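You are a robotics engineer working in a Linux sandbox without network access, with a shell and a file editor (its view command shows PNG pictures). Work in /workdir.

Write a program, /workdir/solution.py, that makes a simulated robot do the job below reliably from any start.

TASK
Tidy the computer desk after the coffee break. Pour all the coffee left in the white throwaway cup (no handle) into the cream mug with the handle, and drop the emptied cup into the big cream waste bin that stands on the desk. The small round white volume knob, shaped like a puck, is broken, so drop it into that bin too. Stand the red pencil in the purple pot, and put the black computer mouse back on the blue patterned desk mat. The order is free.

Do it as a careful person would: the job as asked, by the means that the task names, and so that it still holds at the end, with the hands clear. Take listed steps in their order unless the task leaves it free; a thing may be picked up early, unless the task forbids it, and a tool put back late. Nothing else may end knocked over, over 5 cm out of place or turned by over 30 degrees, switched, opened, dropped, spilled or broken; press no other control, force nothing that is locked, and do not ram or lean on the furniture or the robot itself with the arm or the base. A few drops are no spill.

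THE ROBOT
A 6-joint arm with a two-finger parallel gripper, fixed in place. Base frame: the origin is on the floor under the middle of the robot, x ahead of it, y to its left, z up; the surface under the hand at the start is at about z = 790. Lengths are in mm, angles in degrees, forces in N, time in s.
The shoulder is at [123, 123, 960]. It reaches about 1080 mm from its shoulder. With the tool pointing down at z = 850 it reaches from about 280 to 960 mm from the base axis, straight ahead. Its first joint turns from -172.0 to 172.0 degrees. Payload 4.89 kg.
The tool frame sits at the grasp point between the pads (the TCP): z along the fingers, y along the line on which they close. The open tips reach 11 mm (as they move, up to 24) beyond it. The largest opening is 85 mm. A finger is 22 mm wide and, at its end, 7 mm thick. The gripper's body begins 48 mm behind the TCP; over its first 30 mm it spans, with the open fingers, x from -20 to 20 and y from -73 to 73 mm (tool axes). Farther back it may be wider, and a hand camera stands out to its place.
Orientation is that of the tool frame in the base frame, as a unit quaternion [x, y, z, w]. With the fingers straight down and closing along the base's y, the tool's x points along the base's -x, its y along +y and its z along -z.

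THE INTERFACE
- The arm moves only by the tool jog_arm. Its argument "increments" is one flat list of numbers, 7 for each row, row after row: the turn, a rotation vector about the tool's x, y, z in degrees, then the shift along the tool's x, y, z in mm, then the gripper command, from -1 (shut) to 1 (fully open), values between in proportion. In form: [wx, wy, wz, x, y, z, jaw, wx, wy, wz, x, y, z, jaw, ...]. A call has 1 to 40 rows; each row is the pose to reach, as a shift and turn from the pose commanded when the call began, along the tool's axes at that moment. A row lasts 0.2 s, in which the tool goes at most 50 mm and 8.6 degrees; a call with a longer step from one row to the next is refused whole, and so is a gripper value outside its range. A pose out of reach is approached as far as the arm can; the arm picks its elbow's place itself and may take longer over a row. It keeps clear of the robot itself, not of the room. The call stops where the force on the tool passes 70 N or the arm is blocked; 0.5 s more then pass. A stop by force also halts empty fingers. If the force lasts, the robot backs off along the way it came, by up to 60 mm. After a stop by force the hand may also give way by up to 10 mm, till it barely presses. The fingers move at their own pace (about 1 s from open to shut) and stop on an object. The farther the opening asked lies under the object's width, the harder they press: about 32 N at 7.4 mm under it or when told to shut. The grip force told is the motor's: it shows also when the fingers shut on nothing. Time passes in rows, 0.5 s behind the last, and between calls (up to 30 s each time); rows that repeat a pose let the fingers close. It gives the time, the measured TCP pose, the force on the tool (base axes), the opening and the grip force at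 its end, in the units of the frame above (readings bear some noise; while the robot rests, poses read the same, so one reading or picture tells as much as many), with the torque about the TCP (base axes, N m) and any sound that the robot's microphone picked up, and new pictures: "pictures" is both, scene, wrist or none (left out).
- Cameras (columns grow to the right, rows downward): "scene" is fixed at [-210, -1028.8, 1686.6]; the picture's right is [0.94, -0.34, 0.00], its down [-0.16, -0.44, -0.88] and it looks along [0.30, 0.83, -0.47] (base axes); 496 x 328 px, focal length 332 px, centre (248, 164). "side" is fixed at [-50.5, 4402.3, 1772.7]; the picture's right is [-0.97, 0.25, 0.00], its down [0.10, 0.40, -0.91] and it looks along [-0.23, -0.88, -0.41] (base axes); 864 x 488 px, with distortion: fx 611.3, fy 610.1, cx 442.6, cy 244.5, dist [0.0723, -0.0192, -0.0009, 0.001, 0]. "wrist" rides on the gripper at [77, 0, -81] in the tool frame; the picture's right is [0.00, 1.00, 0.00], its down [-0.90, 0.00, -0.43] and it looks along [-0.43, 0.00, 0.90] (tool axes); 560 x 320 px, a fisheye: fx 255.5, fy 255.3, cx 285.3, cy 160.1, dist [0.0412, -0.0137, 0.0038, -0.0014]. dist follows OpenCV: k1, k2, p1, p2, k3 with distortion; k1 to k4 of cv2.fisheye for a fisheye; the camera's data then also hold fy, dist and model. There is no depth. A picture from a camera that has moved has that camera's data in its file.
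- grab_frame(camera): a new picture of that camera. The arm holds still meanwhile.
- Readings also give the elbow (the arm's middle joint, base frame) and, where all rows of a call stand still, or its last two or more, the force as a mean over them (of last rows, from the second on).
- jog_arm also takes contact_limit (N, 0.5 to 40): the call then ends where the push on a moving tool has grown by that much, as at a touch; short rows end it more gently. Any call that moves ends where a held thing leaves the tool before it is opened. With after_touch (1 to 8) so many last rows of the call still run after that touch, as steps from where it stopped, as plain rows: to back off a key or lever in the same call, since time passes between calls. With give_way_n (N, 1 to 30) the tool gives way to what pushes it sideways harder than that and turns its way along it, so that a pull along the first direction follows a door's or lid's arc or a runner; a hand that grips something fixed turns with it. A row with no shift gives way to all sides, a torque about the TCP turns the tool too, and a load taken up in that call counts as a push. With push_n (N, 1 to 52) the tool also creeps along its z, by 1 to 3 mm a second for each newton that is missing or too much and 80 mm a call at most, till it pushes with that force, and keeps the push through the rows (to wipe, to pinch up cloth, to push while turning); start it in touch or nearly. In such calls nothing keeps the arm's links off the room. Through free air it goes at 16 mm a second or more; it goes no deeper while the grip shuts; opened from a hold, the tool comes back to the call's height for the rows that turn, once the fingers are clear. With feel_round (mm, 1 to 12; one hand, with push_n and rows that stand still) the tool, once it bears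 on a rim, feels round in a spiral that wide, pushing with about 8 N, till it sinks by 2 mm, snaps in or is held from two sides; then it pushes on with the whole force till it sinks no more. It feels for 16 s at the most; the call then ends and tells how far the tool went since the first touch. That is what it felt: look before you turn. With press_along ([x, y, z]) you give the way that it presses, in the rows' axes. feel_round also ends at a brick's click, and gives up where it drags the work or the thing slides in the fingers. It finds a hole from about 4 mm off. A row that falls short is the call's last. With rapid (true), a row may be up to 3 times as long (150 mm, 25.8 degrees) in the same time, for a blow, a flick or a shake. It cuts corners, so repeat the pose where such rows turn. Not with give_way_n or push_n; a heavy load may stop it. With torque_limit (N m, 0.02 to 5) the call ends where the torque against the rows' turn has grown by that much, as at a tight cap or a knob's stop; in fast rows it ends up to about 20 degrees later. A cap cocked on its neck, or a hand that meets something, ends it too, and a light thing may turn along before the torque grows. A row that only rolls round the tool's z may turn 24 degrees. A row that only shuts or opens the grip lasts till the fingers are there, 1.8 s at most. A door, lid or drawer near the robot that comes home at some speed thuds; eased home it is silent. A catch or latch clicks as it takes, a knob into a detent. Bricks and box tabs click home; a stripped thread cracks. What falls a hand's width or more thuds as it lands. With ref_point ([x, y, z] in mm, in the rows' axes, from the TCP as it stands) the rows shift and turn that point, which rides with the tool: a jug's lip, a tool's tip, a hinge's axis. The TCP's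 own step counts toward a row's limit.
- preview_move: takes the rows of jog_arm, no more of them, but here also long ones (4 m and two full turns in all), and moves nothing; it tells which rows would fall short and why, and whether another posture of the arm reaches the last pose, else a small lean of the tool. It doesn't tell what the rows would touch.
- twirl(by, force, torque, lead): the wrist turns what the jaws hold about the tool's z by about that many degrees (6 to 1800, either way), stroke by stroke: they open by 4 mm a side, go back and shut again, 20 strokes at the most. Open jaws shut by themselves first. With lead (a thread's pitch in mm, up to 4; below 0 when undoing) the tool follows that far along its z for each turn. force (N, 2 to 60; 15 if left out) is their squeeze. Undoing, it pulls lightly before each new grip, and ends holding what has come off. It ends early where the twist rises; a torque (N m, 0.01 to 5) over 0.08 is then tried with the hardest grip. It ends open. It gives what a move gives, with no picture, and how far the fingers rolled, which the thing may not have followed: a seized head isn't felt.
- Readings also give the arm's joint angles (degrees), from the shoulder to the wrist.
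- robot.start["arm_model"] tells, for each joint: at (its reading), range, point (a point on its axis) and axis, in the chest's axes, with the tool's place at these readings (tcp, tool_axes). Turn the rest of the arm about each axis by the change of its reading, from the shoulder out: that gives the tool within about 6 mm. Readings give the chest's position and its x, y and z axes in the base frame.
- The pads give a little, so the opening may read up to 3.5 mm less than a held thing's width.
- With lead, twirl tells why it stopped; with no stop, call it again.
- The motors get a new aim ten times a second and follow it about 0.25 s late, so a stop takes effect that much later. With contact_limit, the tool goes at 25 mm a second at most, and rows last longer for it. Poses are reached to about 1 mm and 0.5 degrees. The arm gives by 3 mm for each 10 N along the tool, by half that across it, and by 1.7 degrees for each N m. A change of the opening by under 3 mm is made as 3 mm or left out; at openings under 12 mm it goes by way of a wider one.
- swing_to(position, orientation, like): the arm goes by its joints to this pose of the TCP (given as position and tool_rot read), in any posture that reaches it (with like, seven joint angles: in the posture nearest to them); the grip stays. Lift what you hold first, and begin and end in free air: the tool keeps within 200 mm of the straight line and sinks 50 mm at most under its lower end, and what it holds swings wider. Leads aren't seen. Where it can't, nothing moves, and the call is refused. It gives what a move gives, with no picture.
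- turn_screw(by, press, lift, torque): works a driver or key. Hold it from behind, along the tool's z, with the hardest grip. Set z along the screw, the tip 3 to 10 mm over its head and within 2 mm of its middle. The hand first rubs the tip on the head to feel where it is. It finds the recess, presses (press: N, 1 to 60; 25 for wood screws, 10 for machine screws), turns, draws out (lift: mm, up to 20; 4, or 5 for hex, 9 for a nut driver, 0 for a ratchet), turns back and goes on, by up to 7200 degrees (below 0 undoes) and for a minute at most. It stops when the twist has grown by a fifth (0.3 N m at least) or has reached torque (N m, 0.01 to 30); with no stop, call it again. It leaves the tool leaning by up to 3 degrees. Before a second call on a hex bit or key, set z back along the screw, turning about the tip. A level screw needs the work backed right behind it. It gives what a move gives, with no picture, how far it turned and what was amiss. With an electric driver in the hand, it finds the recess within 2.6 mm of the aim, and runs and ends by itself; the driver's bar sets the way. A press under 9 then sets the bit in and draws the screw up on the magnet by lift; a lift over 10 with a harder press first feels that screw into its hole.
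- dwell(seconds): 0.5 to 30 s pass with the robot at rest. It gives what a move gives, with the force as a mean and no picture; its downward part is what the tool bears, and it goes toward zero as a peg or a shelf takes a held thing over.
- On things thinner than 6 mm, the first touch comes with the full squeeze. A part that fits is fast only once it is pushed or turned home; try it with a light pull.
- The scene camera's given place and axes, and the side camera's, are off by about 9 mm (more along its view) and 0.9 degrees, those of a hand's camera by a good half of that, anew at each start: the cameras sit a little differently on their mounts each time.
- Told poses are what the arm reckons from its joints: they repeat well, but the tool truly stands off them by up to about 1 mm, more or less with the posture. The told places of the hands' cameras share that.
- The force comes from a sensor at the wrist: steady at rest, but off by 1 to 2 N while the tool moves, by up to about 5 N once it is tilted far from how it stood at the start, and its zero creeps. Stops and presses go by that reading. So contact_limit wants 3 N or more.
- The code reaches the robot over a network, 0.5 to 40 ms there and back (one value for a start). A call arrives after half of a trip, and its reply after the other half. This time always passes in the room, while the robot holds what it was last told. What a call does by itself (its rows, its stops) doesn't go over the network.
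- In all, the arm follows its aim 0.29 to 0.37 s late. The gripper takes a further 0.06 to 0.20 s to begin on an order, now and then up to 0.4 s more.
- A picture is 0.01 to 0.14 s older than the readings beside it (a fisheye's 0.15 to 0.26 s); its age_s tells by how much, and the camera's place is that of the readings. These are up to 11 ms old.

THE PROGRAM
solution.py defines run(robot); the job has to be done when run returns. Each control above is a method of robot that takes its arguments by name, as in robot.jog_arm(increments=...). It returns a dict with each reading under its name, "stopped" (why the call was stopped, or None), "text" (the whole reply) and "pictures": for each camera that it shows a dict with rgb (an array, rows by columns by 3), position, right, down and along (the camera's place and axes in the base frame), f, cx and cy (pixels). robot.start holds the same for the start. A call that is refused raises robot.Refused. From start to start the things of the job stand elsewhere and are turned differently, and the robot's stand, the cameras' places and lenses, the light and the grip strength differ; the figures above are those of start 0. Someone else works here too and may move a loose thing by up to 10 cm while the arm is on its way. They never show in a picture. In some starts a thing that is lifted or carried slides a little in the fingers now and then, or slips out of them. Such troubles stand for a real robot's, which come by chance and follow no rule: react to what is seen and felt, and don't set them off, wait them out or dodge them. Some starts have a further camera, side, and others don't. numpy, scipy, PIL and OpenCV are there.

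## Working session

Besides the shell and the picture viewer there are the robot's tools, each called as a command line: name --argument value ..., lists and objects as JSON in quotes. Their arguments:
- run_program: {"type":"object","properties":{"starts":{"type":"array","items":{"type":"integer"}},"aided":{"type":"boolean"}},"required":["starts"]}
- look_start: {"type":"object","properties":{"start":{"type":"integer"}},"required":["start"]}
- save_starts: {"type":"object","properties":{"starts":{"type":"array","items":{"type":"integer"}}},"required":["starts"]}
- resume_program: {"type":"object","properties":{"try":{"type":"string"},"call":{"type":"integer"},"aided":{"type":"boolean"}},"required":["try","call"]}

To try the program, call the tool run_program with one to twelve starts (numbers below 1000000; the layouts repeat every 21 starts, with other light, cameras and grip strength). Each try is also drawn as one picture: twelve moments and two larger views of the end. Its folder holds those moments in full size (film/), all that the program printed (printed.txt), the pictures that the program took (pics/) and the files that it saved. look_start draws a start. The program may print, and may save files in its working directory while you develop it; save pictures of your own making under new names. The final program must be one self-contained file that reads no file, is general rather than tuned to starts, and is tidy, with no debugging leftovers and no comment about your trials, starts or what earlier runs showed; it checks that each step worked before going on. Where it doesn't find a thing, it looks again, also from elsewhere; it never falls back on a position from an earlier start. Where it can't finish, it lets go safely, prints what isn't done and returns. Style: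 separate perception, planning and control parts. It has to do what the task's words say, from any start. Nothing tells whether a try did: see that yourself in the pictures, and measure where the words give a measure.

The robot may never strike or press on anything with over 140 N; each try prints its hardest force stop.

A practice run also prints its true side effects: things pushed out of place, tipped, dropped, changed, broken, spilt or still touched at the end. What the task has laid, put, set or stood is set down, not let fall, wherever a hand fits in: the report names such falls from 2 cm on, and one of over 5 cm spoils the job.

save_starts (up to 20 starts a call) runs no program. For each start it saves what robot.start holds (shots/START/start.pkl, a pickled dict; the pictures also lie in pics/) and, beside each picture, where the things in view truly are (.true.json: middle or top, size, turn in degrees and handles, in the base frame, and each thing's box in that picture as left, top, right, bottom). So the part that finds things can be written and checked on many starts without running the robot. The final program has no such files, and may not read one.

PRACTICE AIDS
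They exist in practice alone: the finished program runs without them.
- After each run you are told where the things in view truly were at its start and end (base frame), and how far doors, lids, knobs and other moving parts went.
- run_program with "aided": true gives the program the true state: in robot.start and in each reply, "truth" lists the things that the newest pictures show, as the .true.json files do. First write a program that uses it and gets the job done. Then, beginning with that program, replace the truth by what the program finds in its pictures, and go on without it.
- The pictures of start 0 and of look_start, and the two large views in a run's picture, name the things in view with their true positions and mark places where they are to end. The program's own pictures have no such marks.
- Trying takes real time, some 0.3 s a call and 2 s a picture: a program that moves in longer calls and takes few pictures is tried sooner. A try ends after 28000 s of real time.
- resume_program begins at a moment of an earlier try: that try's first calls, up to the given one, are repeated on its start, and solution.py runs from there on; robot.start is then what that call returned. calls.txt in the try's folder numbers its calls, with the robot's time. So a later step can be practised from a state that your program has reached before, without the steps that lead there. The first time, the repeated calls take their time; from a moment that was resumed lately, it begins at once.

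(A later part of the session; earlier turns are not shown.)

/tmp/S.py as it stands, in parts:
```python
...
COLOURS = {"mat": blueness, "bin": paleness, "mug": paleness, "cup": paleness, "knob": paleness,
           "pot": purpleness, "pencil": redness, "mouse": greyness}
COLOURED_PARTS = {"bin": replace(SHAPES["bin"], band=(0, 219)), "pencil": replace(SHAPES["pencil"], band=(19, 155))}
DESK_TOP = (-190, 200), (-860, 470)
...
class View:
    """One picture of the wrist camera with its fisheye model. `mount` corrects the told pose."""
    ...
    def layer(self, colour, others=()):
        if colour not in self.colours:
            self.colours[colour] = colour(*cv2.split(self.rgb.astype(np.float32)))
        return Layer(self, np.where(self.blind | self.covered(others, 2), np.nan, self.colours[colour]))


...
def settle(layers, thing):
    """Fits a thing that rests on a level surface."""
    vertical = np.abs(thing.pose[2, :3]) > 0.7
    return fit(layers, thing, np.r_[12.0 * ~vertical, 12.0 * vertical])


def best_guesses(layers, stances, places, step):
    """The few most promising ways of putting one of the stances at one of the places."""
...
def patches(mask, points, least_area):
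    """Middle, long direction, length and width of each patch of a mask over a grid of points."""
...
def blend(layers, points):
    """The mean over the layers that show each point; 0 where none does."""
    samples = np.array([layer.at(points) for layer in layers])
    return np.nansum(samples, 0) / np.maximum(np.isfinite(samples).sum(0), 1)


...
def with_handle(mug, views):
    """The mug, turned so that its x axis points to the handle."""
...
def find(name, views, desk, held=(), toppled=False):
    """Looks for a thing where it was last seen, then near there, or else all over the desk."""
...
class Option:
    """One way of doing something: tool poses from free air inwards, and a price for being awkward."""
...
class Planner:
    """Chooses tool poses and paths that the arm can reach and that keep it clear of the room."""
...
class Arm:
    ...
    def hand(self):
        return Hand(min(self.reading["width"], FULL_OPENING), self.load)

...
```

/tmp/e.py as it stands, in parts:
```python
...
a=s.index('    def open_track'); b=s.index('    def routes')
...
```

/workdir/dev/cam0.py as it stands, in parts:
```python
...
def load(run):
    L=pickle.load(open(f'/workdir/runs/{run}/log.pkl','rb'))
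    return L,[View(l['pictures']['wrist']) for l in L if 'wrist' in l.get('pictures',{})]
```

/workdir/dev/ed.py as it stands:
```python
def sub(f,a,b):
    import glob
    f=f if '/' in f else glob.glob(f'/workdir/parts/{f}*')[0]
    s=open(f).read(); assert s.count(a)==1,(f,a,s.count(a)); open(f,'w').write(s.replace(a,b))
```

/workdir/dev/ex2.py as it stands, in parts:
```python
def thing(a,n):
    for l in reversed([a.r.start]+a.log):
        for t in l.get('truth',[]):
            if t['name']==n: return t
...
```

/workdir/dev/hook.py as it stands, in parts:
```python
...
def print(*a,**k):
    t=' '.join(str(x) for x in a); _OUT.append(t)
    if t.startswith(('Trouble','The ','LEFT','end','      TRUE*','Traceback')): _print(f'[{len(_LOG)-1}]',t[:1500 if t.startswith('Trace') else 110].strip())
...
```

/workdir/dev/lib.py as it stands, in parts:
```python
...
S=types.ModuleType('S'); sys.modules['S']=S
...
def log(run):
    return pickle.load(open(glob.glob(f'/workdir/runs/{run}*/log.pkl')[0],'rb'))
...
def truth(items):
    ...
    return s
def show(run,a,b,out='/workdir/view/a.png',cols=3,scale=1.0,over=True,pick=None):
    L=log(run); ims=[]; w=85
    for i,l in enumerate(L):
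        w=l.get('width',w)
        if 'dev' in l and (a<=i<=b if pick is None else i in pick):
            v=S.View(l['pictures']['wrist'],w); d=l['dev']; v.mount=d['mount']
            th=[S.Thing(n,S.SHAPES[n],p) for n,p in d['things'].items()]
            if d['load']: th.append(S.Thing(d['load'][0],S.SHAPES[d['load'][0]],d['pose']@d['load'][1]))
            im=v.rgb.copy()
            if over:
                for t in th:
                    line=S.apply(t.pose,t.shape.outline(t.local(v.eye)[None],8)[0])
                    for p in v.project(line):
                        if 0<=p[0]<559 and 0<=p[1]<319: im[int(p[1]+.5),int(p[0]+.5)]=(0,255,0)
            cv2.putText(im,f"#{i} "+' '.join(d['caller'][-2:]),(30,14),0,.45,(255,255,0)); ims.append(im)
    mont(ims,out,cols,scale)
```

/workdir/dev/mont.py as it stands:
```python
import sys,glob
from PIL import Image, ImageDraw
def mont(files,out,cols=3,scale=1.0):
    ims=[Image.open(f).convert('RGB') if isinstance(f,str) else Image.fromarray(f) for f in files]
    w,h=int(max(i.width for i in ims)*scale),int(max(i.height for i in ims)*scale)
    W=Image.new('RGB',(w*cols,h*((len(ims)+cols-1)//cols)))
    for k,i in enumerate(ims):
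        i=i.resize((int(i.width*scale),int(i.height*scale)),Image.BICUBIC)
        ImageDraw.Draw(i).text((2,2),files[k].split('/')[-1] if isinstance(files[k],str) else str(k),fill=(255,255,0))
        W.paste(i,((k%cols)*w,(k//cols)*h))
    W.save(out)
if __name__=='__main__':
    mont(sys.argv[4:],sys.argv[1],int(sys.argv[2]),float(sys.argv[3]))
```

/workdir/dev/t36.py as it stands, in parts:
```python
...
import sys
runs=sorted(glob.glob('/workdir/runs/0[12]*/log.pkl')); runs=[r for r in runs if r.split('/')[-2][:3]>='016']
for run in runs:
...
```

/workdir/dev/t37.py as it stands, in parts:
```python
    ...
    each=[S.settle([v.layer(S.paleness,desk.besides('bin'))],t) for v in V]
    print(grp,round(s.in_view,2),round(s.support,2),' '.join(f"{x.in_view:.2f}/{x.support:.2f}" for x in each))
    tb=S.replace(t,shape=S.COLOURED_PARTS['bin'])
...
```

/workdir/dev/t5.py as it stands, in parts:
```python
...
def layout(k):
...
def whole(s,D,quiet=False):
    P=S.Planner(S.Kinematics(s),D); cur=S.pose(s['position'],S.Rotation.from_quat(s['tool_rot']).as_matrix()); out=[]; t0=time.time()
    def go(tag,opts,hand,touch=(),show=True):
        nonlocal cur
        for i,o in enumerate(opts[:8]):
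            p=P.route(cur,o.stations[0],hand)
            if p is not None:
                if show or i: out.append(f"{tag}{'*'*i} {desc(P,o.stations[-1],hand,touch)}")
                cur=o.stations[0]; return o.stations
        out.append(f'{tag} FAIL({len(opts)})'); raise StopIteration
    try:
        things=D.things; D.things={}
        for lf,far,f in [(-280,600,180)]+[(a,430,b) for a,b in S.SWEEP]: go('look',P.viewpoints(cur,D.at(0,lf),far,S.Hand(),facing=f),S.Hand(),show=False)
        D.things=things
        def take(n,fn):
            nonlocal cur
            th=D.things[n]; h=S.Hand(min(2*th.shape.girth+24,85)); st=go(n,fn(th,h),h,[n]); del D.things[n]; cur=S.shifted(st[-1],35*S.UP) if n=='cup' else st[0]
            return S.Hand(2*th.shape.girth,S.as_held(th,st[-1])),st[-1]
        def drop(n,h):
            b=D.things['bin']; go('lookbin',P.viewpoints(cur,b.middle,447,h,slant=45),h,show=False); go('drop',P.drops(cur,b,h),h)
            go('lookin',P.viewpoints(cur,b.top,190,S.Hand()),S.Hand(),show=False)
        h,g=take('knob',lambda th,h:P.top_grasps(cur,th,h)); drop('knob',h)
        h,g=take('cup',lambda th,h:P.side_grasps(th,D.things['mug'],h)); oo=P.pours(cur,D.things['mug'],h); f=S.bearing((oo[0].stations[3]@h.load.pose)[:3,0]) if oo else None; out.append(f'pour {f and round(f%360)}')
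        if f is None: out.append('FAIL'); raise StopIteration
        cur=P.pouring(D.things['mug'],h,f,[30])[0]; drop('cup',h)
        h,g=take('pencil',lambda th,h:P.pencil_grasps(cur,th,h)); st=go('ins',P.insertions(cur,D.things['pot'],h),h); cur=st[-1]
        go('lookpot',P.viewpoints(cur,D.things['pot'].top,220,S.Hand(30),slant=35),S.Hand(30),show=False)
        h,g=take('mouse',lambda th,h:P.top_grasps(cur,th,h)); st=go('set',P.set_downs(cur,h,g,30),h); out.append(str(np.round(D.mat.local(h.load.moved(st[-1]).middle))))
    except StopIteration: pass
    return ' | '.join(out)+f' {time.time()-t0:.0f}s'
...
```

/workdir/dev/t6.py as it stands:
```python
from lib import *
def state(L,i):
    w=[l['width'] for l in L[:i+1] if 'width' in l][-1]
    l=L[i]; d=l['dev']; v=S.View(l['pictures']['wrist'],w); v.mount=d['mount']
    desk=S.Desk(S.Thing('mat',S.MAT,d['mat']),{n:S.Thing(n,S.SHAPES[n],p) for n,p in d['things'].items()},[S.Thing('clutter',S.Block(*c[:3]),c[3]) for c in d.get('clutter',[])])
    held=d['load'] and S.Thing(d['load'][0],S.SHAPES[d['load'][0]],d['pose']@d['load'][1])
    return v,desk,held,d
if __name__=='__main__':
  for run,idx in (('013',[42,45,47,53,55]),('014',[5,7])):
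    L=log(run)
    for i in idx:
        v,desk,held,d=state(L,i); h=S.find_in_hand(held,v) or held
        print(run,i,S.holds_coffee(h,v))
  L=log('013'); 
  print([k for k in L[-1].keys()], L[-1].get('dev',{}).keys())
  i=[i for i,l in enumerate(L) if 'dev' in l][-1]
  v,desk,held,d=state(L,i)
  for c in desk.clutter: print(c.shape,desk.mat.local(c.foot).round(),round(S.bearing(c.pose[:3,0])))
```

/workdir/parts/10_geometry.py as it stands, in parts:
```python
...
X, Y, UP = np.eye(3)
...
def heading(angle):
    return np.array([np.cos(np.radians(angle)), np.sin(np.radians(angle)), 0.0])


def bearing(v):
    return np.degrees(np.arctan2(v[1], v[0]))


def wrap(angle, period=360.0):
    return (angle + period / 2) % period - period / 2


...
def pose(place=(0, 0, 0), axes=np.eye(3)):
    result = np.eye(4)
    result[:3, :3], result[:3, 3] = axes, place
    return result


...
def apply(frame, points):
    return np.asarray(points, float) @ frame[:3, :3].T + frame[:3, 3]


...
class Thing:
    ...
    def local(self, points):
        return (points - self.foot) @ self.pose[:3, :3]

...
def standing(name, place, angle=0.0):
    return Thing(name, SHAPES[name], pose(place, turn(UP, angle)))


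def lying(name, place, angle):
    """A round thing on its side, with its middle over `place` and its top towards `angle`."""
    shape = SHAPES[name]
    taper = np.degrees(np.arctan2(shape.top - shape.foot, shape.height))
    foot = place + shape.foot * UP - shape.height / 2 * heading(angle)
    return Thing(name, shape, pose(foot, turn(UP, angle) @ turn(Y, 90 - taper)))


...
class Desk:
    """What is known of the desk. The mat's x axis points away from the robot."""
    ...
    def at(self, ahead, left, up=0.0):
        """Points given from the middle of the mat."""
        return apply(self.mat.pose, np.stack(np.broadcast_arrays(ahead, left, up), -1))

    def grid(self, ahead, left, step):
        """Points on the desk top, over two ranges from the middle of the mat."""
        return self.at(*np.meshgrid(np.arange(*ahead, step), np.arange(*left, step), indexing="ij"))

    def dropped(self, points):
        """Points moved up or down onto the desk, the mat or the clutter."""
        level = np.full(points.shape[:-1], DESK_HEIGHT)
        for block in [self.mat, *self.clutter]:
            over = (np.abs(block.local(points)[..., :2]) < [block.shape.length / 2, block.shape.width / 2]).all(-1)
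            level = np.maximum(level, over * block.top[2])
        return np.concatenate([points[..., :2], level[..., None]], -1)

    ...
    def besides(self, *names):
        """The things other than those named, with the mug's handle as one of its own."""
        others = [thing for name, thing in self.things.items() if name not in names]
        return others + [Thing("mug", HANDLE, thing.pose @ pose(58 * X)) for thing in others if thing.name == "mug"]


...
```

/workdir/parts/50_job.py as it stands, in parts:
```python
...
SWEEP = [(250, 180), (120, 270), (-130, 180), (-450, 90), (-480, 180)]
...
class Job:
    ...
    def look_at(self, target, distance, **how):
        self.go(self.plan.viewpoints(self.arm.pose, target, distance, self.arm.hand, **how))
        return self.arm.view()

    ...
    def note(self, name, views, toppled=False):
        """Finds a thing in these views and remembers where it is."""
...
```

```bash
cd /workdir; ls runs | tail -6; echo; sed -n '/take(.knob/,/take(.cup/p' runs/022_start45/dev.txt | cut -c1-150 | head -24; echo ----46; grep -v "held " runs/022_start46/dev.txt | sed -n '10,200p' | cut -c1-130
```

```text
022_start43
022_start44
022_start45
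022_start46
022_start47
022_start48

take('knob',) #12 t23.3 real 65
      TRUE* knob moved by [61. 35.  0.] tilt 0
   find knob #19 1v -> None  0.1s
Trouble: the fingers missed the knob.
take('knob',) #23 t65.4 real 107
search('bin',) #39 t90.9 real 141
   find bin #42 1v -> [ 565. -554.  908.]  0.0s
   #45 t112.0 [ 567. -551. 1015.] w85.1 g0.1 F[-1.2, 0.0, 0.0] STOP  thud
search('bin',) #46 t114.0 real 172
      TRUE knob moved by [  50. -308. -293.] tilt 90
   find bin #48 1v -> [ 565. -555.  908.]  0.0s
   litter_area #50 -> 1044.0
The cup is believed off by [61. 38.]
take('cup',) #50 t120.2 real 179
----46
The bin is believed off by [56. 40.]
take('knob',) #12 t24.4 real 83
search('bin',) #24 t68.2 real 130
Trouble: the knob slipped out of the fingers.
after_slip #26 t77.0 real 142
      TRUE knob moved by [ -32. -720.    0.] tilt 0
take('knob',) #29 t80.9 real 146
search('bin',) #41 t100.8 real 175
Trouble: the knob slipped out of the fingers.
after_slip #42 t104.0 real 179
      TRUE knob moved by [-75.  -6.   7.] tilt 90
   find knob #45 1v -> None  0.1s
take('knob',) #45 t108.0 real 184
search('bin',) #57 t127.8 real 211
   find bin #59 1v -> [ 525. -533.  908.]  0.1s
Trouble: the knob slipped out of the fingers.
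after_slip #60 t133.1 real 220
      TRUE knob moved by [  -6.   -6. -305.] tilt 180
take('knob',) #63 t136.9 real 225
Trouble: the knob slipped out of the fingers.
after_slip #74 t153.5 real 248
take('knob',) #77 t158.2 real 254
search('bin',) #89 t177.9 real 283
   find bin #91 1v -> [ 525. -532.  908.]  0.0s
   #94 t191.5 [ 526. -529. 1015.] w85.1 g0.0 F[0.2, -0.1, -0.4] STOP  thud
search('bin',) #95 t193.5 real 307
      TRUE knob moved by [  16. -305. -300.] tilt 180
   find bin #97 1v -> [ 524. -533.  908.]  0.0s
   litter_area #99 -> 1476.0
The cup is believed off by [ 68. -12.]
take('cup',) #99 t199.5 real 315
   floor_shade #117 -> 0.21161183714866638
   floor_shade #123 -> 0.7289012670516968
The bin is believed off by [36. 92.]
take('cup',) #123 t251.9 real 408
search('bin',) #123 t251.9 real 408
   #128 t267.1 [ 519. -537. 1019.] w85.1 g0.1 F[0.3, 0.0, 0.3] STOP  thud
search('bin',) #129 t269.5 real 437
      TRUE cup moved by [ -50. -389. -274.] tilt 86
      TRUE knob moved by [ 17. -10.   0.] tilt 180
   litter_area #133 -> 7461.0
The pot is believed off by [24. 94.]
take('pencil',) #133 t275.5 real 446
   is_gone pot #136
   #145 t296.0 [500. 496. 816.] w31.5 g0.0 F[-0.5, 1.2, 0.2] STOP stopped in row 7: the force on the tool changed by as much a 
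Trouble: the pencil slipped out of the fingers.
after_slip #149 t301.6 real 482
      TRUE pencil moved by [-3.  1.  0.] tilt 69
   find pencil #152 1v -> [498. 412. 880.] err [  0.6 -18.8] 0.0s
take('pencil',) #152 t305.9 real 488
   find pencil #155 1v -> None  0.1s
search('pencil',) #156 t312.7 real 496
   #166 t328.9 [496. 497. 816.] w31.9 g0.1 F[-0.9, 1.3, 0.0] STOP stopped in row 6: the force on the tool changed by as much a 
Trouble: the pencil slipped out of the fingers.
after_slip #171 t337.0 real 530
      TRUE pencil moved by [-2. 10.  0.] tilt 108
   find pencil #174 1v -> [496. 418. 880.] err [  1.2 -22.8] 0.0s
take('pencil',) #174 t340.6 real 536
   find pencil #177 1v -> None  0.1s
search('pencil',) #178 t347.4 real 546
   #188 t363.9 [493. 506. 816.] w31.9 g0.0 F[-0.8, 0.6, -0.2] STOP stopped in row 7: the force on the tool changed by as much a 
   #201 t393.1 [612. 329. 949.] w7.6 g33.8 F[0.6, -0.3, 1.4] STOP stopped in row 21: the force on the tool changed by as much  
      TRUE pencil moved by [  14.   14. -153.] tilt 88
   pencil_in_pot #205 -> [0.05 0.18 0.98]
take('mouse',) #205 t402.4 real 625
set_down #219 t430.5 real 664
   #222 t441.5 [ 585. -182.  814.] w66.3 g33.0 F[-0.2, 0.7, 0.4] STOP stopped in row 13: the force on the tool changed by as much 
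      TRUE mouse moved by [  -1.    0. -186.] tilt 0
LEFT []
end t 447.4 calls 227 real 688
```

```bash
cd /workdir; sed -n '/The pot is bel/,/take(.mouse/p' runs/022_start48/dev.txt | cut -c1-140; echo ---44; sed -n '/The bin is bel/,/take(.cup/p' runs/022_start44/dev.txt | cut -c1-140 | head -30
```

```text
The pot is believed off by [71.  6.]
take('pencil',) #69 t175.5 real 281
search('pencil',) #69 t175.5 real 281
sweep #69 t175.5 real 281
   find pencil #81 6v -> None  0.3s
Trouble: the pencil is not to be seen.
take('pencil',) #81 t200.4 real 311
search('pencil',) #81 t200.4 real 311
sweep #81 t200.4 real 311
   find pencil #93 6v -> [499. 374. 797.] err [-0.5 -6.2] 0.3s
   is_gone pot #96
   #105 t244.7 [499. 445. 817.] w30.8 g0.1 F[3.4, 0.6, 0.5] STOP stopped in row 7: the force on the tool changed by as much a 
   #109 t250.5 [499. 444. 861.] w0.0 g16.9 F[3.6, 0.0, 0.0] STOP stopped in row 7: the held thing left the tool; the commande 
Trouble: the pencil slipped out of the fingers.
after_slip #109 t250.5 real 379
   find pencil #112 1v -> [500. 357. 880.] err [ -0.4 -25.6] 0.0s
take('pencil',) #112 t254.9 real 385
   find pencil #115 1v -> None  0.1s
search('pencil',) #116 t261.9 real 394
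   #126 t278.6 [499. 448. 817.] w32.0 g0.5 F[4.2, 0.3, 0.3] STOP stopped in row 7: the force on the tool changed by as much a 
   #139 t308.7 [606. 283. 948.] w7.6 g20.7 F[-3.7, 0.3, -0.1] STOP stopped in row 22: the force on the tool changed by as much  
      TRUE pencil moved by [ -12.  -15. -154.] tilt 102
   pencil_in_pot #143 -> [-0.22 -0.21  0.95]
take('mouse',) #143 t317.5 real 481
---44
The bin is believed off by [ 85. -30.]
take('knob',) #12 t23.7 real 84
search('bin',) #24 t69.5 real 134
   find bin #26 1v -> None  0.1s
sweep #26 t78.2 real 148
   find bin #39 6v -> [ 450. -378.  908.] err [-1.2  3. ] 0.5s
   #42 t122.9 [ 452. -378. 1015.] w84.6 g0.1 F[2.3, 0.8, 0.5] STOP  thud
search('bin',) #43 t125.0 real 228
      TRUE knob moved by [-170. -117. -305.] tilt 90
   litter_area #47 -> 1323.0
The cup is believed off by [ 58. -48.]
take('cup',) #47 t131.6 real 236
The bin is believed off by [95. -8.]
take('cup',) #71 t182.6 real 325
```

```bash
cd /workdir/dev; head -10 ../runs/022_start48/dev.txt | cut -c1-100; cat > t39.py <<'E'
from lib import *
from t6 import state
L=log('022_start48')
idx=[i for i,l in enumerate(L) if 'dev' in l]
_,desk,_,d=state(L,14+1 if 15 in idx else [i for i in idx if i>12][0])
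T=truth(L[0]['truth']); p=S.lying('pencil',desk.dropped(T['pencil']['c']),T['pencil']['yaw']); ims=[]
for grp in ([0,2,4,6,8,10,12],[71,73,75,77,79,81],[83,85,87,89,91,93]):
    V=[S.View(L[i]['pictures']['wrist'],85) for i in grp]
    for v in V: v.mount=d['mount']
    lay=[v.layer(S.redness,desk.besides('pencil')) for v in V]
    s=S.settle(lay,p); each=[S.settle([l],p) for l in lay]
    print(grp,round(s.in_view,2),round(s.support,2),' '.join(f"{x.in_view:.2f}/{x.support:.2f}" for x in each))
    pts=desk.dropped(desk.grid(*S.DESK_TOP,2))+4*S.UP; b=S.blend(lay,pts)
    print('   ',[(np.round(desk.mat.local(m)[:2]).tolist(),round(l),round(w)) for m,a,l,w in S.patches(b>0.35,pts,100) if abs(desk.mat.local(m)[1]-250)<120])
    line=S.apply(p.pose,np.c_[np.zeros((30,2)),np.linspace(25,150,30)])
    print('   along',[np.round(np.nanmedian(l.at(line)),2) for l in lay if np.isfinite(l.at(line)).any()])
    ims.append(cv2.resize(cv2.cvtColor(np.clip(b[:110,480:640]*300,0,255).astype(np.uint8),cv2.COLOR_GRAY2RGB),(560,320)))
ims+=[L[i]['pictures']['wrist']['rgb'] for i in (2,4,73)]
mont(ims,'/workdir/view/a.png',3,1.0)
E
python3 t39.py 2>&1 | sed 's/np.float32//g; s/np.float64//g'
```

```text
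survey #0 t0.0 real 0
sweep #0 t0.0 real 0
   find bin #12 7v -> [ 525. -544.  908.] err [-1.4  1.4] 2.0s
   find mug #12 7v -> [589.   0. 840.] err [-1.1 -0.7] 3.7s
   find cup #12 7v -> [529. 160. 833.] err [-1.4  0.5] 3.7s
   find pot #12 7v -> [620. 300. 853.] err [ 0.5 -0.1] 3.8s
   find knob #12 7v -> [609. 482. 806.] err [-1.1  2. ] 4.1s
   find pencil #12 7v -> None  1.1s
   find mouse #12 7v -> [ 689. -343.  809.] err [-1.   0.6] 9.9s
The bin is believed off by [ 65. -30.]
[0, 2, 4, 6, 8, 10, 12] 1.0 0.83 1.00/0.77 1.00/0.20 1.00/1.00 1.00/0.98 1.00/0.85 0.00/0.00 0.00/0.00
    [([-95.0, 266.0], 86, 8)]
   along [(0.35), (0.15), (0.95), (0.42), (0.37), (0.19)]
[71, 73, 75, 77, 79, 81] 1.0 0.77 1.00/0.21 1.00/1.00 1.00/0.98 1.00/0.65 0.00/0.00 0.74/0.00
    [([-96.0, 264.0], 74, 6)]
   along [(0.19), (0.92), (0.44), (0.29), (0.12)]
[83, 85, 87, 89, 91, 93] 1.0 0.87 1.00/0.28 1.00/1.00 1.00/0.98 0.00/0.00 0.00/0.00 0.00/0.00
    [([-96.0, 245.0], 132, 10)]
   along [(0.18), (0.88), (0.45)]
```

View /workdir/view/a.png

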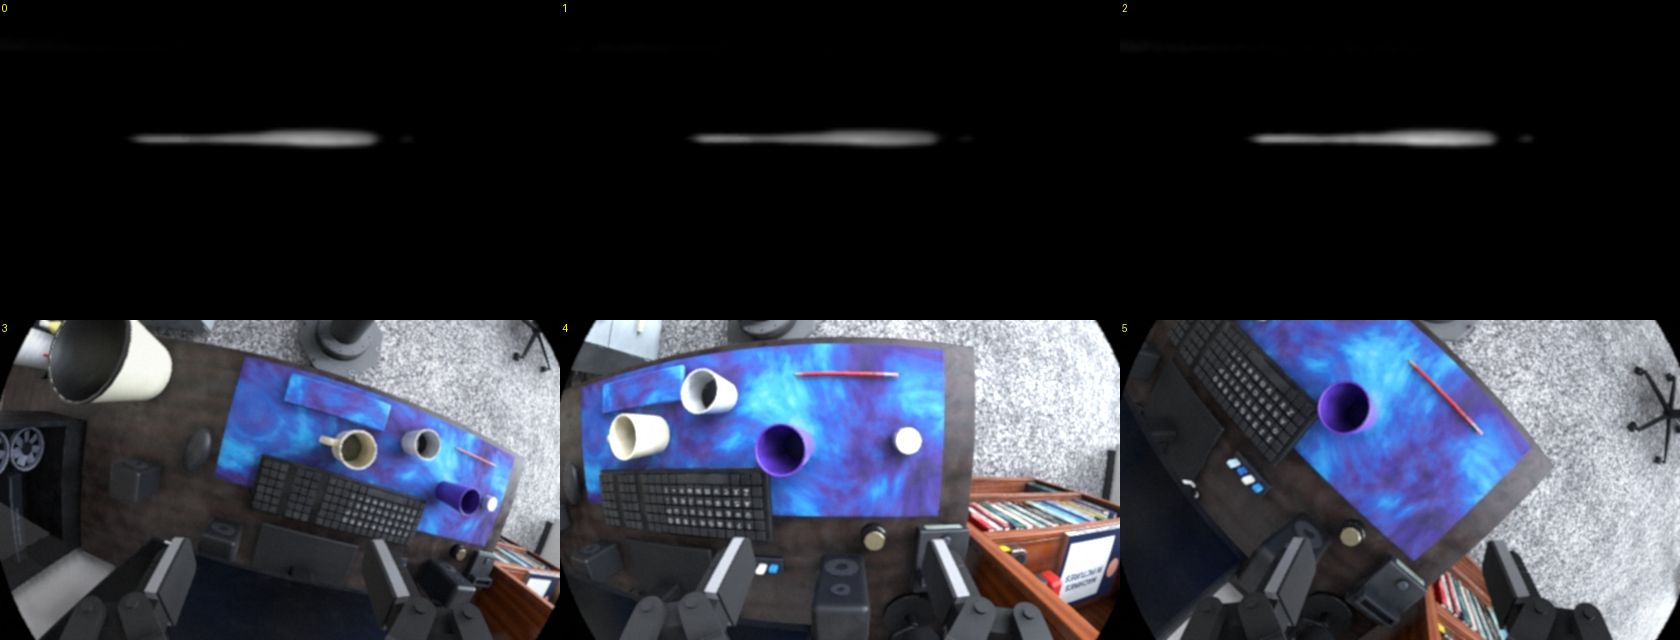

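```bash
cd /workdir/dev; cat > e45.py <<'E'
from ed import sub
sub('00','from itertools import combinations, product','from itertools import combinations, cycle, product')
sub('20','''    points = desk.dropped(desk.grid(*DESK_TOP, 2)) + 4 * UP
    for middle, angle, length, width in patches(blend(layers, points) > 0.35, points, 200):
        if 70 < length < 200 and width < 30:
            yield lying("pencil", desk.dropped(middle), angle)
''','''    """Pencils along red streaks; a streak that is too short may be either end of one."""
    points = desk.dropped(desk.grid(*DESK_TOP, 2)) + 4 * UP
    red, (low, high) = blend(layers, points), COLOURED_PARTS["pencil"].band
    for level in (0.2, 0.35, 0.5):
        for middle, angle, length, width in patches(red > level, points, 200):
            missing = max(high - low - length, 0)
            if 70 < length < 200 and width < 30:
                for slide in {-missing / 2, 0, missing / 2}:
                    yield lying("pencil", desk.dropped(middle + slide * heading(angle)), angle)
''')
sub('50','ATTEMPTS = 6','ATTEMPTS = 12')
sub('50','''        self.sweeps = 0
''','''        self.overview_aims, self.sweep_turns = cycle((-280, -220, -330)), cycle((0, 45, -45))
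''')
sub('50','''    def sweep(self):
        """Pictures of the whole desk: one from high up, and close ones from other sides than the last time."""
        aside = (0, 45, -45)[self.sweeps % 3]
        self.sweeps += 1
        overview = self.look_at(self.desk.at(0, -280), 600, facing=180)
        return [overview, *(self.look_at(self.desk.at(0, left), 430, facing=facing + aside) for left, facing in SWEEP)]
''','''    def overview(self):
        """A picture from high up, which shows the bin from the side; from another place than the last time."""
        return self.look_at(self.desk.at(0, next(self.overview_aims)), 600, facing=180)

    def sweep(self):
        """Close pictures of the whole desk, from other sides than the last time."""
        aside = next(self.sweep_turns)
        return [self.look_at(self.desk.at(0, left), 430, facing=facing + aside) for left, facing in SWEEP]
''')
sub('50','''# The close views of a sweep''','''# The views of a sweep''')
sub('50','''        views = [self.first_view, *self.sweep()]
        self.arm.mount''','''        high, close = [self.first_view, self.overview()], self.sweep()
        views = high + close
        self.arm.mount''')
sub('50','''            self.note(name, views)
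        self.desk.clutter''','''            self.note(name, views if name == "bin" else close)
        self.desk.clutter''')
sub('50','''        views = self.sweep()
        self.desk.things.pop''','''        views = [self.overview()] if name == "bin" else self.sweep()
        self.desk.things.pop''')
sub('50','''        self.desk.things[lost.name] = standing(lost.name, under)
''','''        self.desk.things[lost.name] = (lying if lost.name == "pencil" else standing)(lost.name, under, 0)
''')
E
python3 e45.py; cat > t40.py <<'E'
# re-run the survey's finds offline on all logged runs, close views only
from lib import *
from t6 import state
runs=sorted(glob.glob('/workdir/runs/0[12]*/log.pkl')); runs=[r for r in runs if r.split('/')[-2][:3]>='018'][int(sys.argv[1])::2]
R={}
for run in runs:
    L=pickle.load(open(run,'rb')); name=run.split('/')[-2]
    idx=[i for i,l in enumerate(L) if 'dev' in l]
    _,full,_,d=state(L,[k for k in idx if 'bin' in L[k]['dev']['things']][0])
    n0=6 if name[:3]>='022' else 5
    V=[S.View(L[0]['pictures']['wrist'],85)]+[S.View(L[i]['pictures']['wrist'],85) for i in idx[:n0]]
    for v in V: v.mount=d['mount']
    T={}
    for i in [0]+idx[:n0]: T.update(truth(L[i]['truth']))
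    desk=S.Desk(full.mat)
    for n in S.SHAPES:
        vs=V if n=='bin' else V[-5:]
        th=S.find(n,vs,desk)
        if th is None: print(name,n,'MISSED'); continue
        s=S.settle([v.layer(S.COLOURS[n],desk.besides(n)) for v in vs],th)
        desk.things[n]=S.with_handle(th,vs) if n=='mug' else th
        e=np.linalg.norm((th.middle-T[n]['c'])[:2]) if n in T and n!='bin' else 0
        a=abs(S.wrap(S.bearing(desk.things[n].pose[:3,0])-T[n]['yaw'])) if n=='mug' else 0
        R.setdefault(n,[]).append((s.in_view,s.support,-e,-a))
    if n0==6:
        b=S.find('bin',V[1:2],S.Desk(full.mat,{k:t for k,t in desk.things.items() if k!='bin'})); s=b and S.settle([V[1].layer(S.paleness)],b)
        print(name,'bin by overview',b and np.round(b.foot-desk.things['bin'].foot),s and round(s.support,2))
for n,x in R.items(): print(n,len(x),'min in_view, support, -err, -handle',np.min(x,0).round(2))
E
(timeout 570 python3 t40.py 0 > /tmp/a.txt 2>&1 &) ; timeout 570 python3 t40.py 1; sleep 15; cat /tmp/a.txt
```

```text
022_start44 bin by overview [1. 0. 0.] 0.86
022_start46 bin by overview [-1. -0.  0.] 0.94
022_start48 bin by overview [-1. -1.  0.] 0.92
bin 19 min in_view, support, -err, -handle [0.92 0.9  0.   0.  ]
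mug 19 min in_view, support, -err, -handle [ 1.    0.95 -2.06 -0.  ]
cup 19 min in_view, support, -err, -handle [ 1.    0.95 -2.34  0.  ]
pot 19 min in_view, support, -err, -handle [ 1.    0.85 -2.66  0.  ]
knob 19 min in_view, support, -err, -handle [ 1.    0.82 -4.54  0.  ]
pencil 19 min in_view, support, -err, -handle [ 1.    0.81 -6.65  0.  ]
mouse 19 min in_view, support, -err, -handle [ 1.    0.8  -2.34  0.  ]
018_start23 bin MISSED
022_start43 bin by overview [ 1. -1.  0.] 0.99
022_start45 bin by overview [-1.  0.  0.] 0.96
022_start47 bin by overview [ 0. -0.  0.] 0.97
bin 18 min in_view, support, -err, -handle [0.78 0.9  0.   0.  ]
mug 19 min in_view, support, -err, -handle [ 1.    0.94 -2.81 -2.  ]
cup 19 min in_view, support, -err, -handle [ 1.    0.93 -2.05  0.  ]
pot 19 min in_view, support, -err, -handle [ 1.    0.84 -2.85  0.  ]
knob 19 min in_view, support, -err, -handle [ 1.    0.83 -3.57  0.  ]
pencil 19 min in_view, support, -err, -handle [ 1.    0.97 -7.86  0.  ]
mouse 19 min in_view, support, -err, -handle [ 1.    0.8  -2.87  0.  ]
```

```bash
cd /workdir/dev; cat > t41.py <<'E'
from lib import *
from t6 import state
def mk(lo,hi,k=1.0):
    def f(r,g,b): return k*(np.clip(np.log(r+g+20)-1.5*np.maximum(np.log((b+5)/(r+5)),0),lo,hi)-lo)
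    return f
Vs={'old':S.paleness,'open':mk(4,9),'open4.5':mk(4.5,9),'4.5x1.5':mk(4.5,9,1.5)}
runs=sorted(glob.glob('/workdir/runs/0[12]*/log.pkl')); runs=[r for r in runs if r.split('/')[-2][:3]>='018']
R={k:[] for k in Vs}
for run in runs:
    L=pickle.load(open(run,'rb')); name=run.split('/')[-2]
    idx=[i for i,l in enumerate(L) if 'dev' in l]
    last=[k for k in idx if 'bin' in L[k]['dev']['things']][-1]; _,full,_,d=state(L,last); b=full.things['bin']
    for i in [0]+idx:
        c=L[i].get('dev',{}).get('caller',[''])
        if i>12 and not ('search' in c and 'sweep' not in c and ('in_bin' in c or 'throw_away' in c) and 'take' not in c): continue
        w=[l['width'] for l in L[:i+1] if 'width' in l][-1]
        v=S.View(L[i]['pictures']['wrist'],w); v.mount=d['mount']; held=state(L,i)[2] if i>12 else None
        for k,f in Vs.items():
            s=S.settle([v.layer(f,[*full.besides('bin'),*([held] if held else [])])],b)
            if s.in_view>.6: R[k].append((s.support,np.linalg.norm(s.thing.foot-b.foot),i>12))
for k,x in R.items():
    x=np.array(x); print(k,len(x),'survey',np.percentile(x[x[:,2]==0,0],[0,2,10,50]).round(2),'search',np.percentile(x[x[:,2]==1,0],[0,2,10,50]).round(2),'err',np.percentile(x[:,1],[50,95,100]).round(1))
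E
python3 t41.py
```

```text
old 262 survey [0.86 0.87 0.89 0.92] search [0.59 0.65 0.81 0.9 ] err [0.9 3.1 4.9]
open 261 survey [0.85 0.88 0.9  0.93] search [0.68 0.76 0.85 0.91] err [0.9 3.5 4.9]
open4.5 261 survey [0.86 0.89 0.91 0.94] search [0.67 0.76 0.85 0.91] err [0.9 3.6 4.9]
4.5x1.5 261 survey [0.88 0.89 0.91 0.94] search [0.78 0.81 0.86 0.91] err [0.8 3.5 4.9]
```

```bash
cd /workdir/dev; cat > t42.py <<'E'
from lib import *
from t6 import state
def mk(lo,hi,k=1.0):
    def f(r,g,b): return k*(np.clip(np.log(r+g+20)-1.5*np.maximum(np.log((b+5)/(r+5)),0),lo,hi)-lo)
    return f
for run in ('018_start23','017_start2','021_start44'):
    L=log(run); idx=[i for i,l in enumerate(L) if 'dev' in l]
    _,full,_,d=state(L,idx[-1]); V=[S.View(L[0]['pictures']['wrist'],85)]+[S.View(L[i]['pictures']['wrist'],85) for i in idx[:5]]
    for v in V: v.mount=d['mount']
    desk=S.Desk(full.mat)
    for k,f in {'old':S.paleness,'new':mk(4.5,9,1.5)}.items():
        lay=[v.layer(f) for v in V]
        places=desk.dropped(desk.grid(*S.DESK_TOP,14)).reshape(-1,3)
        G=list(S.best_guesses(lay,[S.standing('bin',0*S.UP)],places,14))
        print(run,k,[(np.round((s.thing.foot-full.things['bin'].foot)[:2]).tolist(),round(float(s.in_view),2),round(float(s.support),2)) for s in (S.settle(lay,g) for g in G)])
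L=log('018_start23'); v=S.View(L[0]['pictures']['wrist'],85); v.mount=d['mount']
mont([v.rgb],'/workdir/view/a.png',1,1.5)
E
python3 t42.py
```

```text
018_start23 old [([-1.0, 1.0], 0.54, 1.0), ([232.0, 598.0], 0.9, 0.29), ([230.0, 336.0], 0.89, 0.31), ([228.0, 548.0], 1.0, 0.3)]
018_start23 new [([-1.0, 1.0], 0.54, 1.0), ([129.0, 445.0], 1.0, 0.16), ([31.0, 63.0], 0.91, 0.27), ([112.0, 978.0], 0.71, 0.22)]
017_start2 old [([-1.0, 3.0], 1.0, 0.88), ([233.0, 596.0], 0.98, 0.3), ([231.0, 425.0], 1.0, 0.31), ([-3.0, 68.0], 1.0, 0.28)]
017_start2 new [([-1.0, 3.0], 1.0, 0.94), ([-1.0, 3.0], 1.0, 0.94), ([64.0, 61.0], 1.0, 0.16), ([131.0, 421.0], 1.0, 0.16)]
021_start44 old [([1.0, 2.0], 1.0, 0.93), ([240.0, 597.0], 0.88, 0.28), ([134.0, 428.0], 1.0, 0.18), ([67.0, 62.0], 1.0, 0.13)]
021_start44 new [([1.0, 2.0], 1.0, 0.97), ([69.0, 60.0], 1.0, 0.17), ([133.0, 440.0], 1.0, 0.16), ([1.0, 2.0], 1.0, 0.97)]
```

View /workdir/view/a.png

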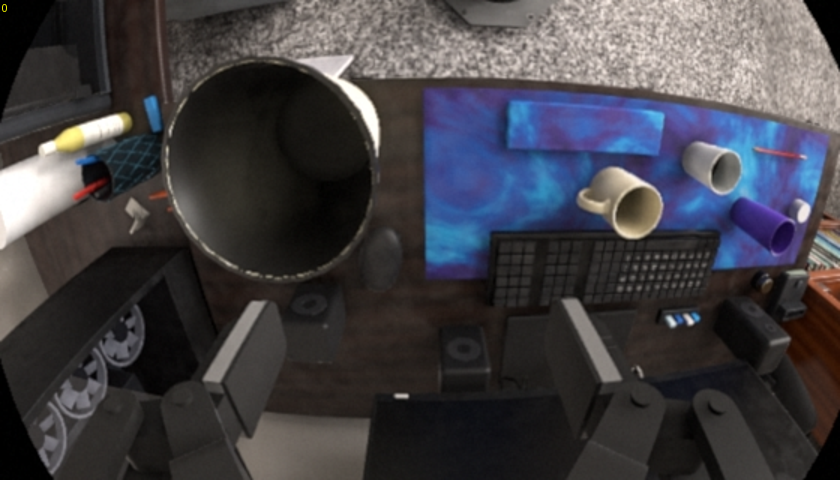

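```bash
cd /workdir/dev; cat > e46.py <<'E'
from ed import sub
sub('20','''def paleness(r, g, b):
    return np.clip(np.log(r + g + 20) - 1.5 * np.maximum(np.log((b + 5) / (r + 5)), 0), 4.0, 5.8) - 4.0
''','''def warm_light(r, g, b):
    return np.log(r + g + 20) - 1.5 * np.maximum(np.log((b + 5) / (r + 5)), 0)


def paleness(r, g, b):
    """High on white and cream, in light and in shade alike."""
    return np.clip(warm_light(r, g, b), 4.0, 5.8) - 4.0


def creaminess(r, g, b):
    """Higher on bright cream than on the pale floor."""
    return 1.5 * np.maximum(warm_light(r, g, b) - 4.5, 0)
''')
sub('20','"bin": paleness','"bin": creaminess')
E
python3 e46.py; cat > t43.py <<'E'
from lib import *
from t6 import state
L=log('022_start46'); _,desk,_,d=state(L,[i for i,l in enumerate(L) if 'dev' in l][-1])
print('bin',desk.mat.local(desk.things['bin'].foot).round())
for i in range(23,95):
    l=L[i]
    if 'position' in l and i in (24,25,26,41,42,57,58,60,73,74,89,90,92,93): print(i,'tcp',desk.mat.local(np.array(l['position'],float)).round(),l['width'],(l['stopped'] or '')[:40])
    if 'dev' in l and 'after_slip' in l['dev']['caller']: print(i,'   knob',desk.mat.local(truth(l['truth'])['knob']['c']).round())
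P=[]
for k in range(40):
    s=pickle.load(open(f'/workdir/shots/{k}/start.pkl','rb')); P.append(s['position'])
P=np.array(P); print('start poses',P.min(0),P.max(0))
show('022_start46',0,0,pick=[29,45,63,77],cols=2)
E
python3 t43.py
```

```text
bin [ -70. -711.    0.]
24 tcp [ 13. 352. 207.] 42.0 
25 tcp [ -95. -116.  163.] 41.6 
26 tcp [ -16. -351.  290.] 10.1 stopped in row 17: the held thing left t
29    knob [ -17. -369.   17.]
41 tcp [ -18. -368.  207.] 41.6 
42 tcp [ -93. -381.  323.] 22.0 stopped in row 14: the held thing left t
45    knob [ -92. -375.   24.]
57 tcp [ -93. -374.  207.] 40.9 
58 tcp [ -92. -381.  323.] 40.9 
60 tcp [ -86. -481.  317.] 0.0 stopped in row 5: the held thing left th
63    knob [ -97. -391.   17.]
73 tcp [ -98. -389.   27.] 41.6 
74 tcp [ -97. -389.   87.] 6.8 stopped in row 9: the held thing left th
77    knob [ -98. -390.   17.]
89 tcp [ -99. -388.  207.] 41.2 
90 tcp [ -71. -410.  323.] 41.2 
92 tcp [ -69. -709.  309.] 41.2 
93 tcp [ -69. -708.  225.] 41.2 
start poses [ 208.5 -242.3 1236.9] [ 503.   389.4 1345.1]
```

View /workdir/view/a.png

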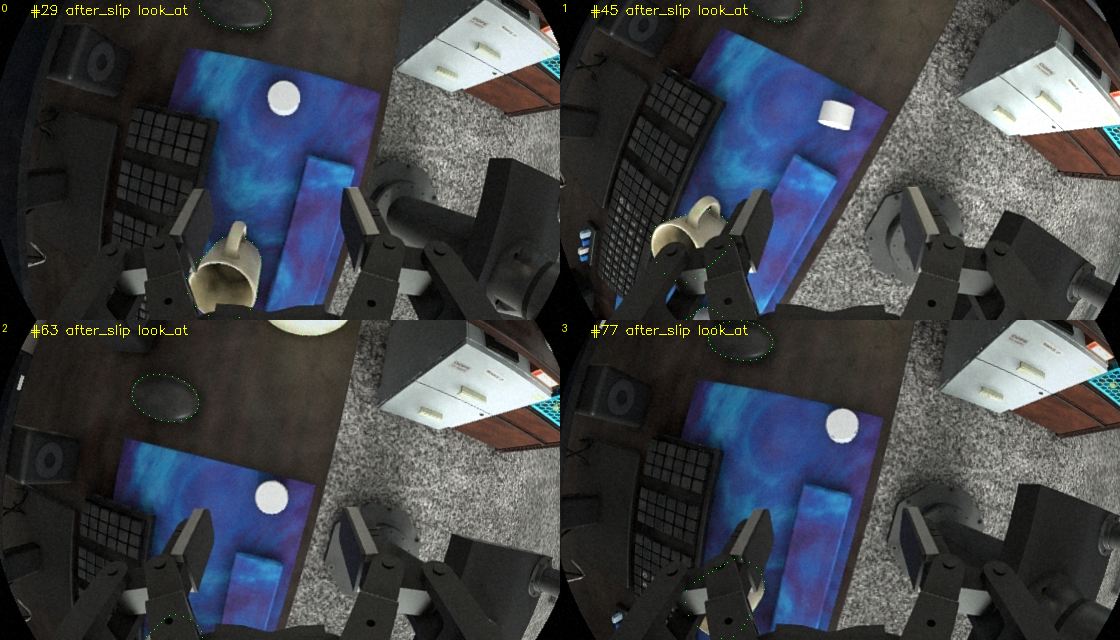

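```bash
cd /workdir/dev; cat > t44.py <<'E'
from lib import *
from t6 import state
runs=sorted(glob.glob('/workdir/runs/0[12]*/log.pkl')); runs=[r for r in runs if r.split('/')[-2][:3]>='020']
out=[]
for run in runs:
    L=pickle.load(open(run,'rb')); name=run.split('/')[-2]; o=[]
    for i,l in enumerate(L):
        if 'dev' in l and l['dev']['load'] and 'throw_away' in l['dev']['caller'] and 'search' in l['dev']['caller']:
            v,desk,held,d=state(L,i); o.append(f"{held.name[0]}{desk.mat.local(held.middle).round().astype(int).tolist()}".replace(' ',''))
    out.append(f"{name[-2:]} b{desk.mat.local(desk.things['bin'].foot)[:2].round().astype(int).tolist()} ".replace(', ',',')+' '.join(o[:1]+o[-1:]))
print('\n'.join(out))
E
python3 t44.py; cat t23.py | head -40
```

```text
25 b[-69,-711] k[77,-458,316] c[81,-454,306]
29 b[-25,-692] k[-24,-395,317] c[-25,-394,313]
31 b[4,-657] k[4,-362,317] c[3,-357,310]
32 b[-5,-717] k[69,-433,317] c[-5,-422,310]
33 b[-75,-717] k[74,-461,315] c[76,-458,308]
34 b[-5,-706] k[-260,-558,316] c[-3,-409,310]
35 b[-85,-639] k[62,-382,318] c[65,-380,307]
36 b[-27,-713] k[-235,-505,315] c[-29,-416,310]
34 b[-5,-704] k[-6,-412,317] c[-6,-402,308]
37 b[4,-697] k[-279,-771,317] c[5,-399,311]
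38 b[-17,-689] k[-93,-404,317] c[-18,-391,310]
39 b[30,-750] k[29,-458,317] c[30,-451,310]
40 b[-53,-702] k[-54,-408,316] c[-52,-406,310]
41 b[-62,-719] k[85,-466,315] c[-63,-419,309]
42 b[-78,-728] k[-58,-435,317] c[-62,-428,309]
44 b[-96,-561] k[56,-305,316] c[-20,-274,307]
43 b[28,-698] k[18,-472,316] c[27,-400,309]
44 b[0,-568] k[64,-304,319] c[76,-282,306]
45 b[3,-680] k[-23,-448,318] c[5,-381,308]
46 b[-35,-619] k[-92,-383,321] c[-35,-322,307]
47 b[-4,-707] k[58,-389,315] c[-6,-411,306]
48 b[7,-675] k[-4,-410,316] c[5,-380,310]
from lib import *
import t5
img=np.full((700,1500,3),255,np.uint8)
def px(D,p):
    l=D.mat.local(p); return (int(600-l[1]),int(350-l[0]))
R=S.Planner.route; paths=[]
def route(self,a,b,h):
    p=R(self,a,b,h)
    if p is not None and h.load:
        pts=[S.apply(q,h.load.middle) for q in p]
        col={'knob':(255,0,0),'cup':(0,160,0),'pencil':(200,0,200),'mouse':(0,0,255)}[h.load.name]
        cv2.polylines(img,[np.array([px(self.desk,q) for q in pts])],False,col,1)
        print('   ',h.load.name,'rows',len(S.paced(p,S.LADEN)),'height',round(pts[0][2]-790),round(max(q[2] for q in pts)-790),round(pts[-1][2]-790))
    return p
S.Planner.route=route
for k in (0,1,2,7,9,18):
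    s,D=t5.layout(k); c=px(D,D.things['bin'].foot); cv2.circle(img,c,100,(150,150,150))
    for n in ('mug','pot','cup'): cv2.circle(img,px(D,D.things[n].foot),int(D.things[n].shape.top),(0,0,0))
    print(k,t5.whole(s,D))
cv2.rectangle(img,(180,200),(1020,500),(0,0,0)); cv2.line(img,(0,545),(1500,545),(0,0,0)); cv2.rectangle(img,(470,200),(920,290),(100,100,100))
cv2.imwrite('/workdir/view/a.png',img[...,::-1])
```

```bash
cd /workdir/dev; cat > e47.py <<'E'
from ed import sub
sub('30','''        `slant` degrees off the vertical."""''','''        `slant` degrees off the vertical. A load is kept well away from the desk's front and back."""''')
sub('30','''            options.append(Option([at], price + 0.4 * abs(off) + 0.15 * farther))
''','''            if hand.load:
                price += 0.3 * max(abs(self.desk.mat.local(at[:3, 3])[0]) - 20, 0)
            options.append(Option([at], price + 0.4 * abs(off) + 0.15 * farther))
''')
E
python3 e47.py; sed -i "s/for lf,far,f in \[(-280,600,180)\]/for lf,far,f in [(-280,600,180)]/" t5.py; cat > t45.py <<'E'
from lib import *
import t5
R=S.Planner.route; notes=[]
def route(self,a,b,h):
    p=R(self,a,b,h)
    if p is not None and h.load:
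        pts=self.desk.mat.local(np.array([S.apply(q,h.load.middle) for q in p]))
        notes.append(f"{h.load.name[0]}[{pts[:,0].min():.0f},{pts[:,0].max():.0f}]>{pts[-1,0]:.0f}")
    return p
S.Planner.route=route
for k in map(int,sys.argv[1:]):
    s,D=t5.layout(k); notes.clear(); r=t5.whole(s,D); print(k,' '.join(notes),'FAIL' in r,'*' in r,flush=True)
E
(timeout 575 python3 t45.py 0 1 2 3 4 5 6 7 8 9 10 > /tmp/a.txt 2>&1 &) ; timeout 570 python3 t45.py 12 13 14 15 16 17 18 19 20 34 36; sleep 5; cat /tmp/a.txt
```

```text
12 k[-100,20]>12 k[-63,12]>-63 c[0,14]>14 c[-63,14]>-63 p[-95,25]>25 m[-10,106]>-10 False False
13 k[-100,20]>-6 k[-6,-6]>-6 c[-6,-5]>-6 c[-6,-6]>-6 p[-96,42]>42 m[-22,-20]>-20 False False
14 k[-100,20]>-25 k[-85,-25]>-85 c[-23,0]>-23 c[-85,-23]>-85 p[-95,25]>25 m[-10,137]>-10 False False
15 k[-100,20]>-24 k[-24,-24]>-24 c[-24,0]>-24 c[-24,-24]>-24 p[-95,25]>25 m[-10,97]>-10 False False
16 k[-100,20]>3 k[3,3]>3 c[-5,3]>3 c[3,3]>3 p[-95,8]>8 m[-10,95]>-10 False False
17 k[-100,20]>-25 k[-25,-25]>-25 c[-25,0]>-25 c[-25,-25]>-25 p[-95,25]>25 m[-10,85]>-10 False False
18 k[-100,30]>30 k[30,30]>30 c[-5,30]>30 c[30,30]>30 p[-95,8]>8 m[-27,-20]>-20 False False
19 k[-100,20]>9 k[-51,9]>-51 c[-5,11]>11 c[-51,11]>-51 p[-96,42]>42 m[-77,-20]>-20 False False
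20 k[-100,20]>2 k[-58,2]>-58 c[-5,4]>4 c[-58,4]>-58 p[-95,8]>8 m[-103,-20]>-20 False False
34 k[-100,20]>-1 k[-2,-1]>-1 c[-5,-1]>-1 c[-2,-1]>-1 p[-96,42]>42 m[-22,-20]>-20 False False
36 k[-100,20]>-30 k[-30,-30]>-30 c[-30,0]>-30 c[-30,-30]>-30 p[-95,25]>25 m[-10,102]>-10 False False
0 k[-100,20]>0 k[-71,0]>-71 c[-6,3]>3 c[-71,3]>-71 p[-97,19]>19 m[-10,-2]>-10 False False
1 k[-100,33]>33 k[33,33]>33 c[0,33]>33 c[33,33]>33 p[-95,25]>25 m[-10,95]>-10 False False
2 k[-100,20]>-18 k[-94,-18]>-94 c[-16,-5]>-16 c[-94,-16]>-94 p[-95,8]>8 m[-10,105]>-10 False False
3 k[-100,20]>-18 k[-18,-18]>-18 c[-18,-9]>-18 c[-18,-18]>-18 p[-97,24]>24 m[-10,110]>-10 False False
4 k[-100,20]>-15 k[-74,-15]>-74 c[-12,0]>-12 c[-74,-12]>-74 p[-95,25]>25 m[-10,91]>-10 False False
5 k[-100,20]>-5 k[-5,-5]>-5 c[-5,0]>-5 c[-5,-5]>-5 p[-95,25]>25 m[-10,26]>-10 False False
6 k[-100,20]>-7 k[-67,-7]>-67 c[-6,0]>-6 c[-67,-6]>-67 p[-95,-25]>-25 m[-10,95]>-10 False False
7 k[-100,20]>-31 k[-31,-31]>-31 c[-31,-5]>-31 c[-31,-31]>-31 p[-95,8]>8 m[-14,-10]>-10 False False
8 k[-100,20]>-24 k[-25,-24]>-24 c[-24,-5]>-24 c[-24,-24]>-24 p[-95,8]>8 m[-10,59]>-10 False False
9 k[-100,20]>-7 k[-7,-7]>-7 c[-7,0]>-7 c[-7,-7]>-7 p[-95,25]>25 m[-67,-20]>-20 False False
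10 k[-100,20]>7 k[6,7]>7 c[-5,7]>7 c[7,7]>7 p[-95,8]>8 m[-20,-17]>-20 False False
```

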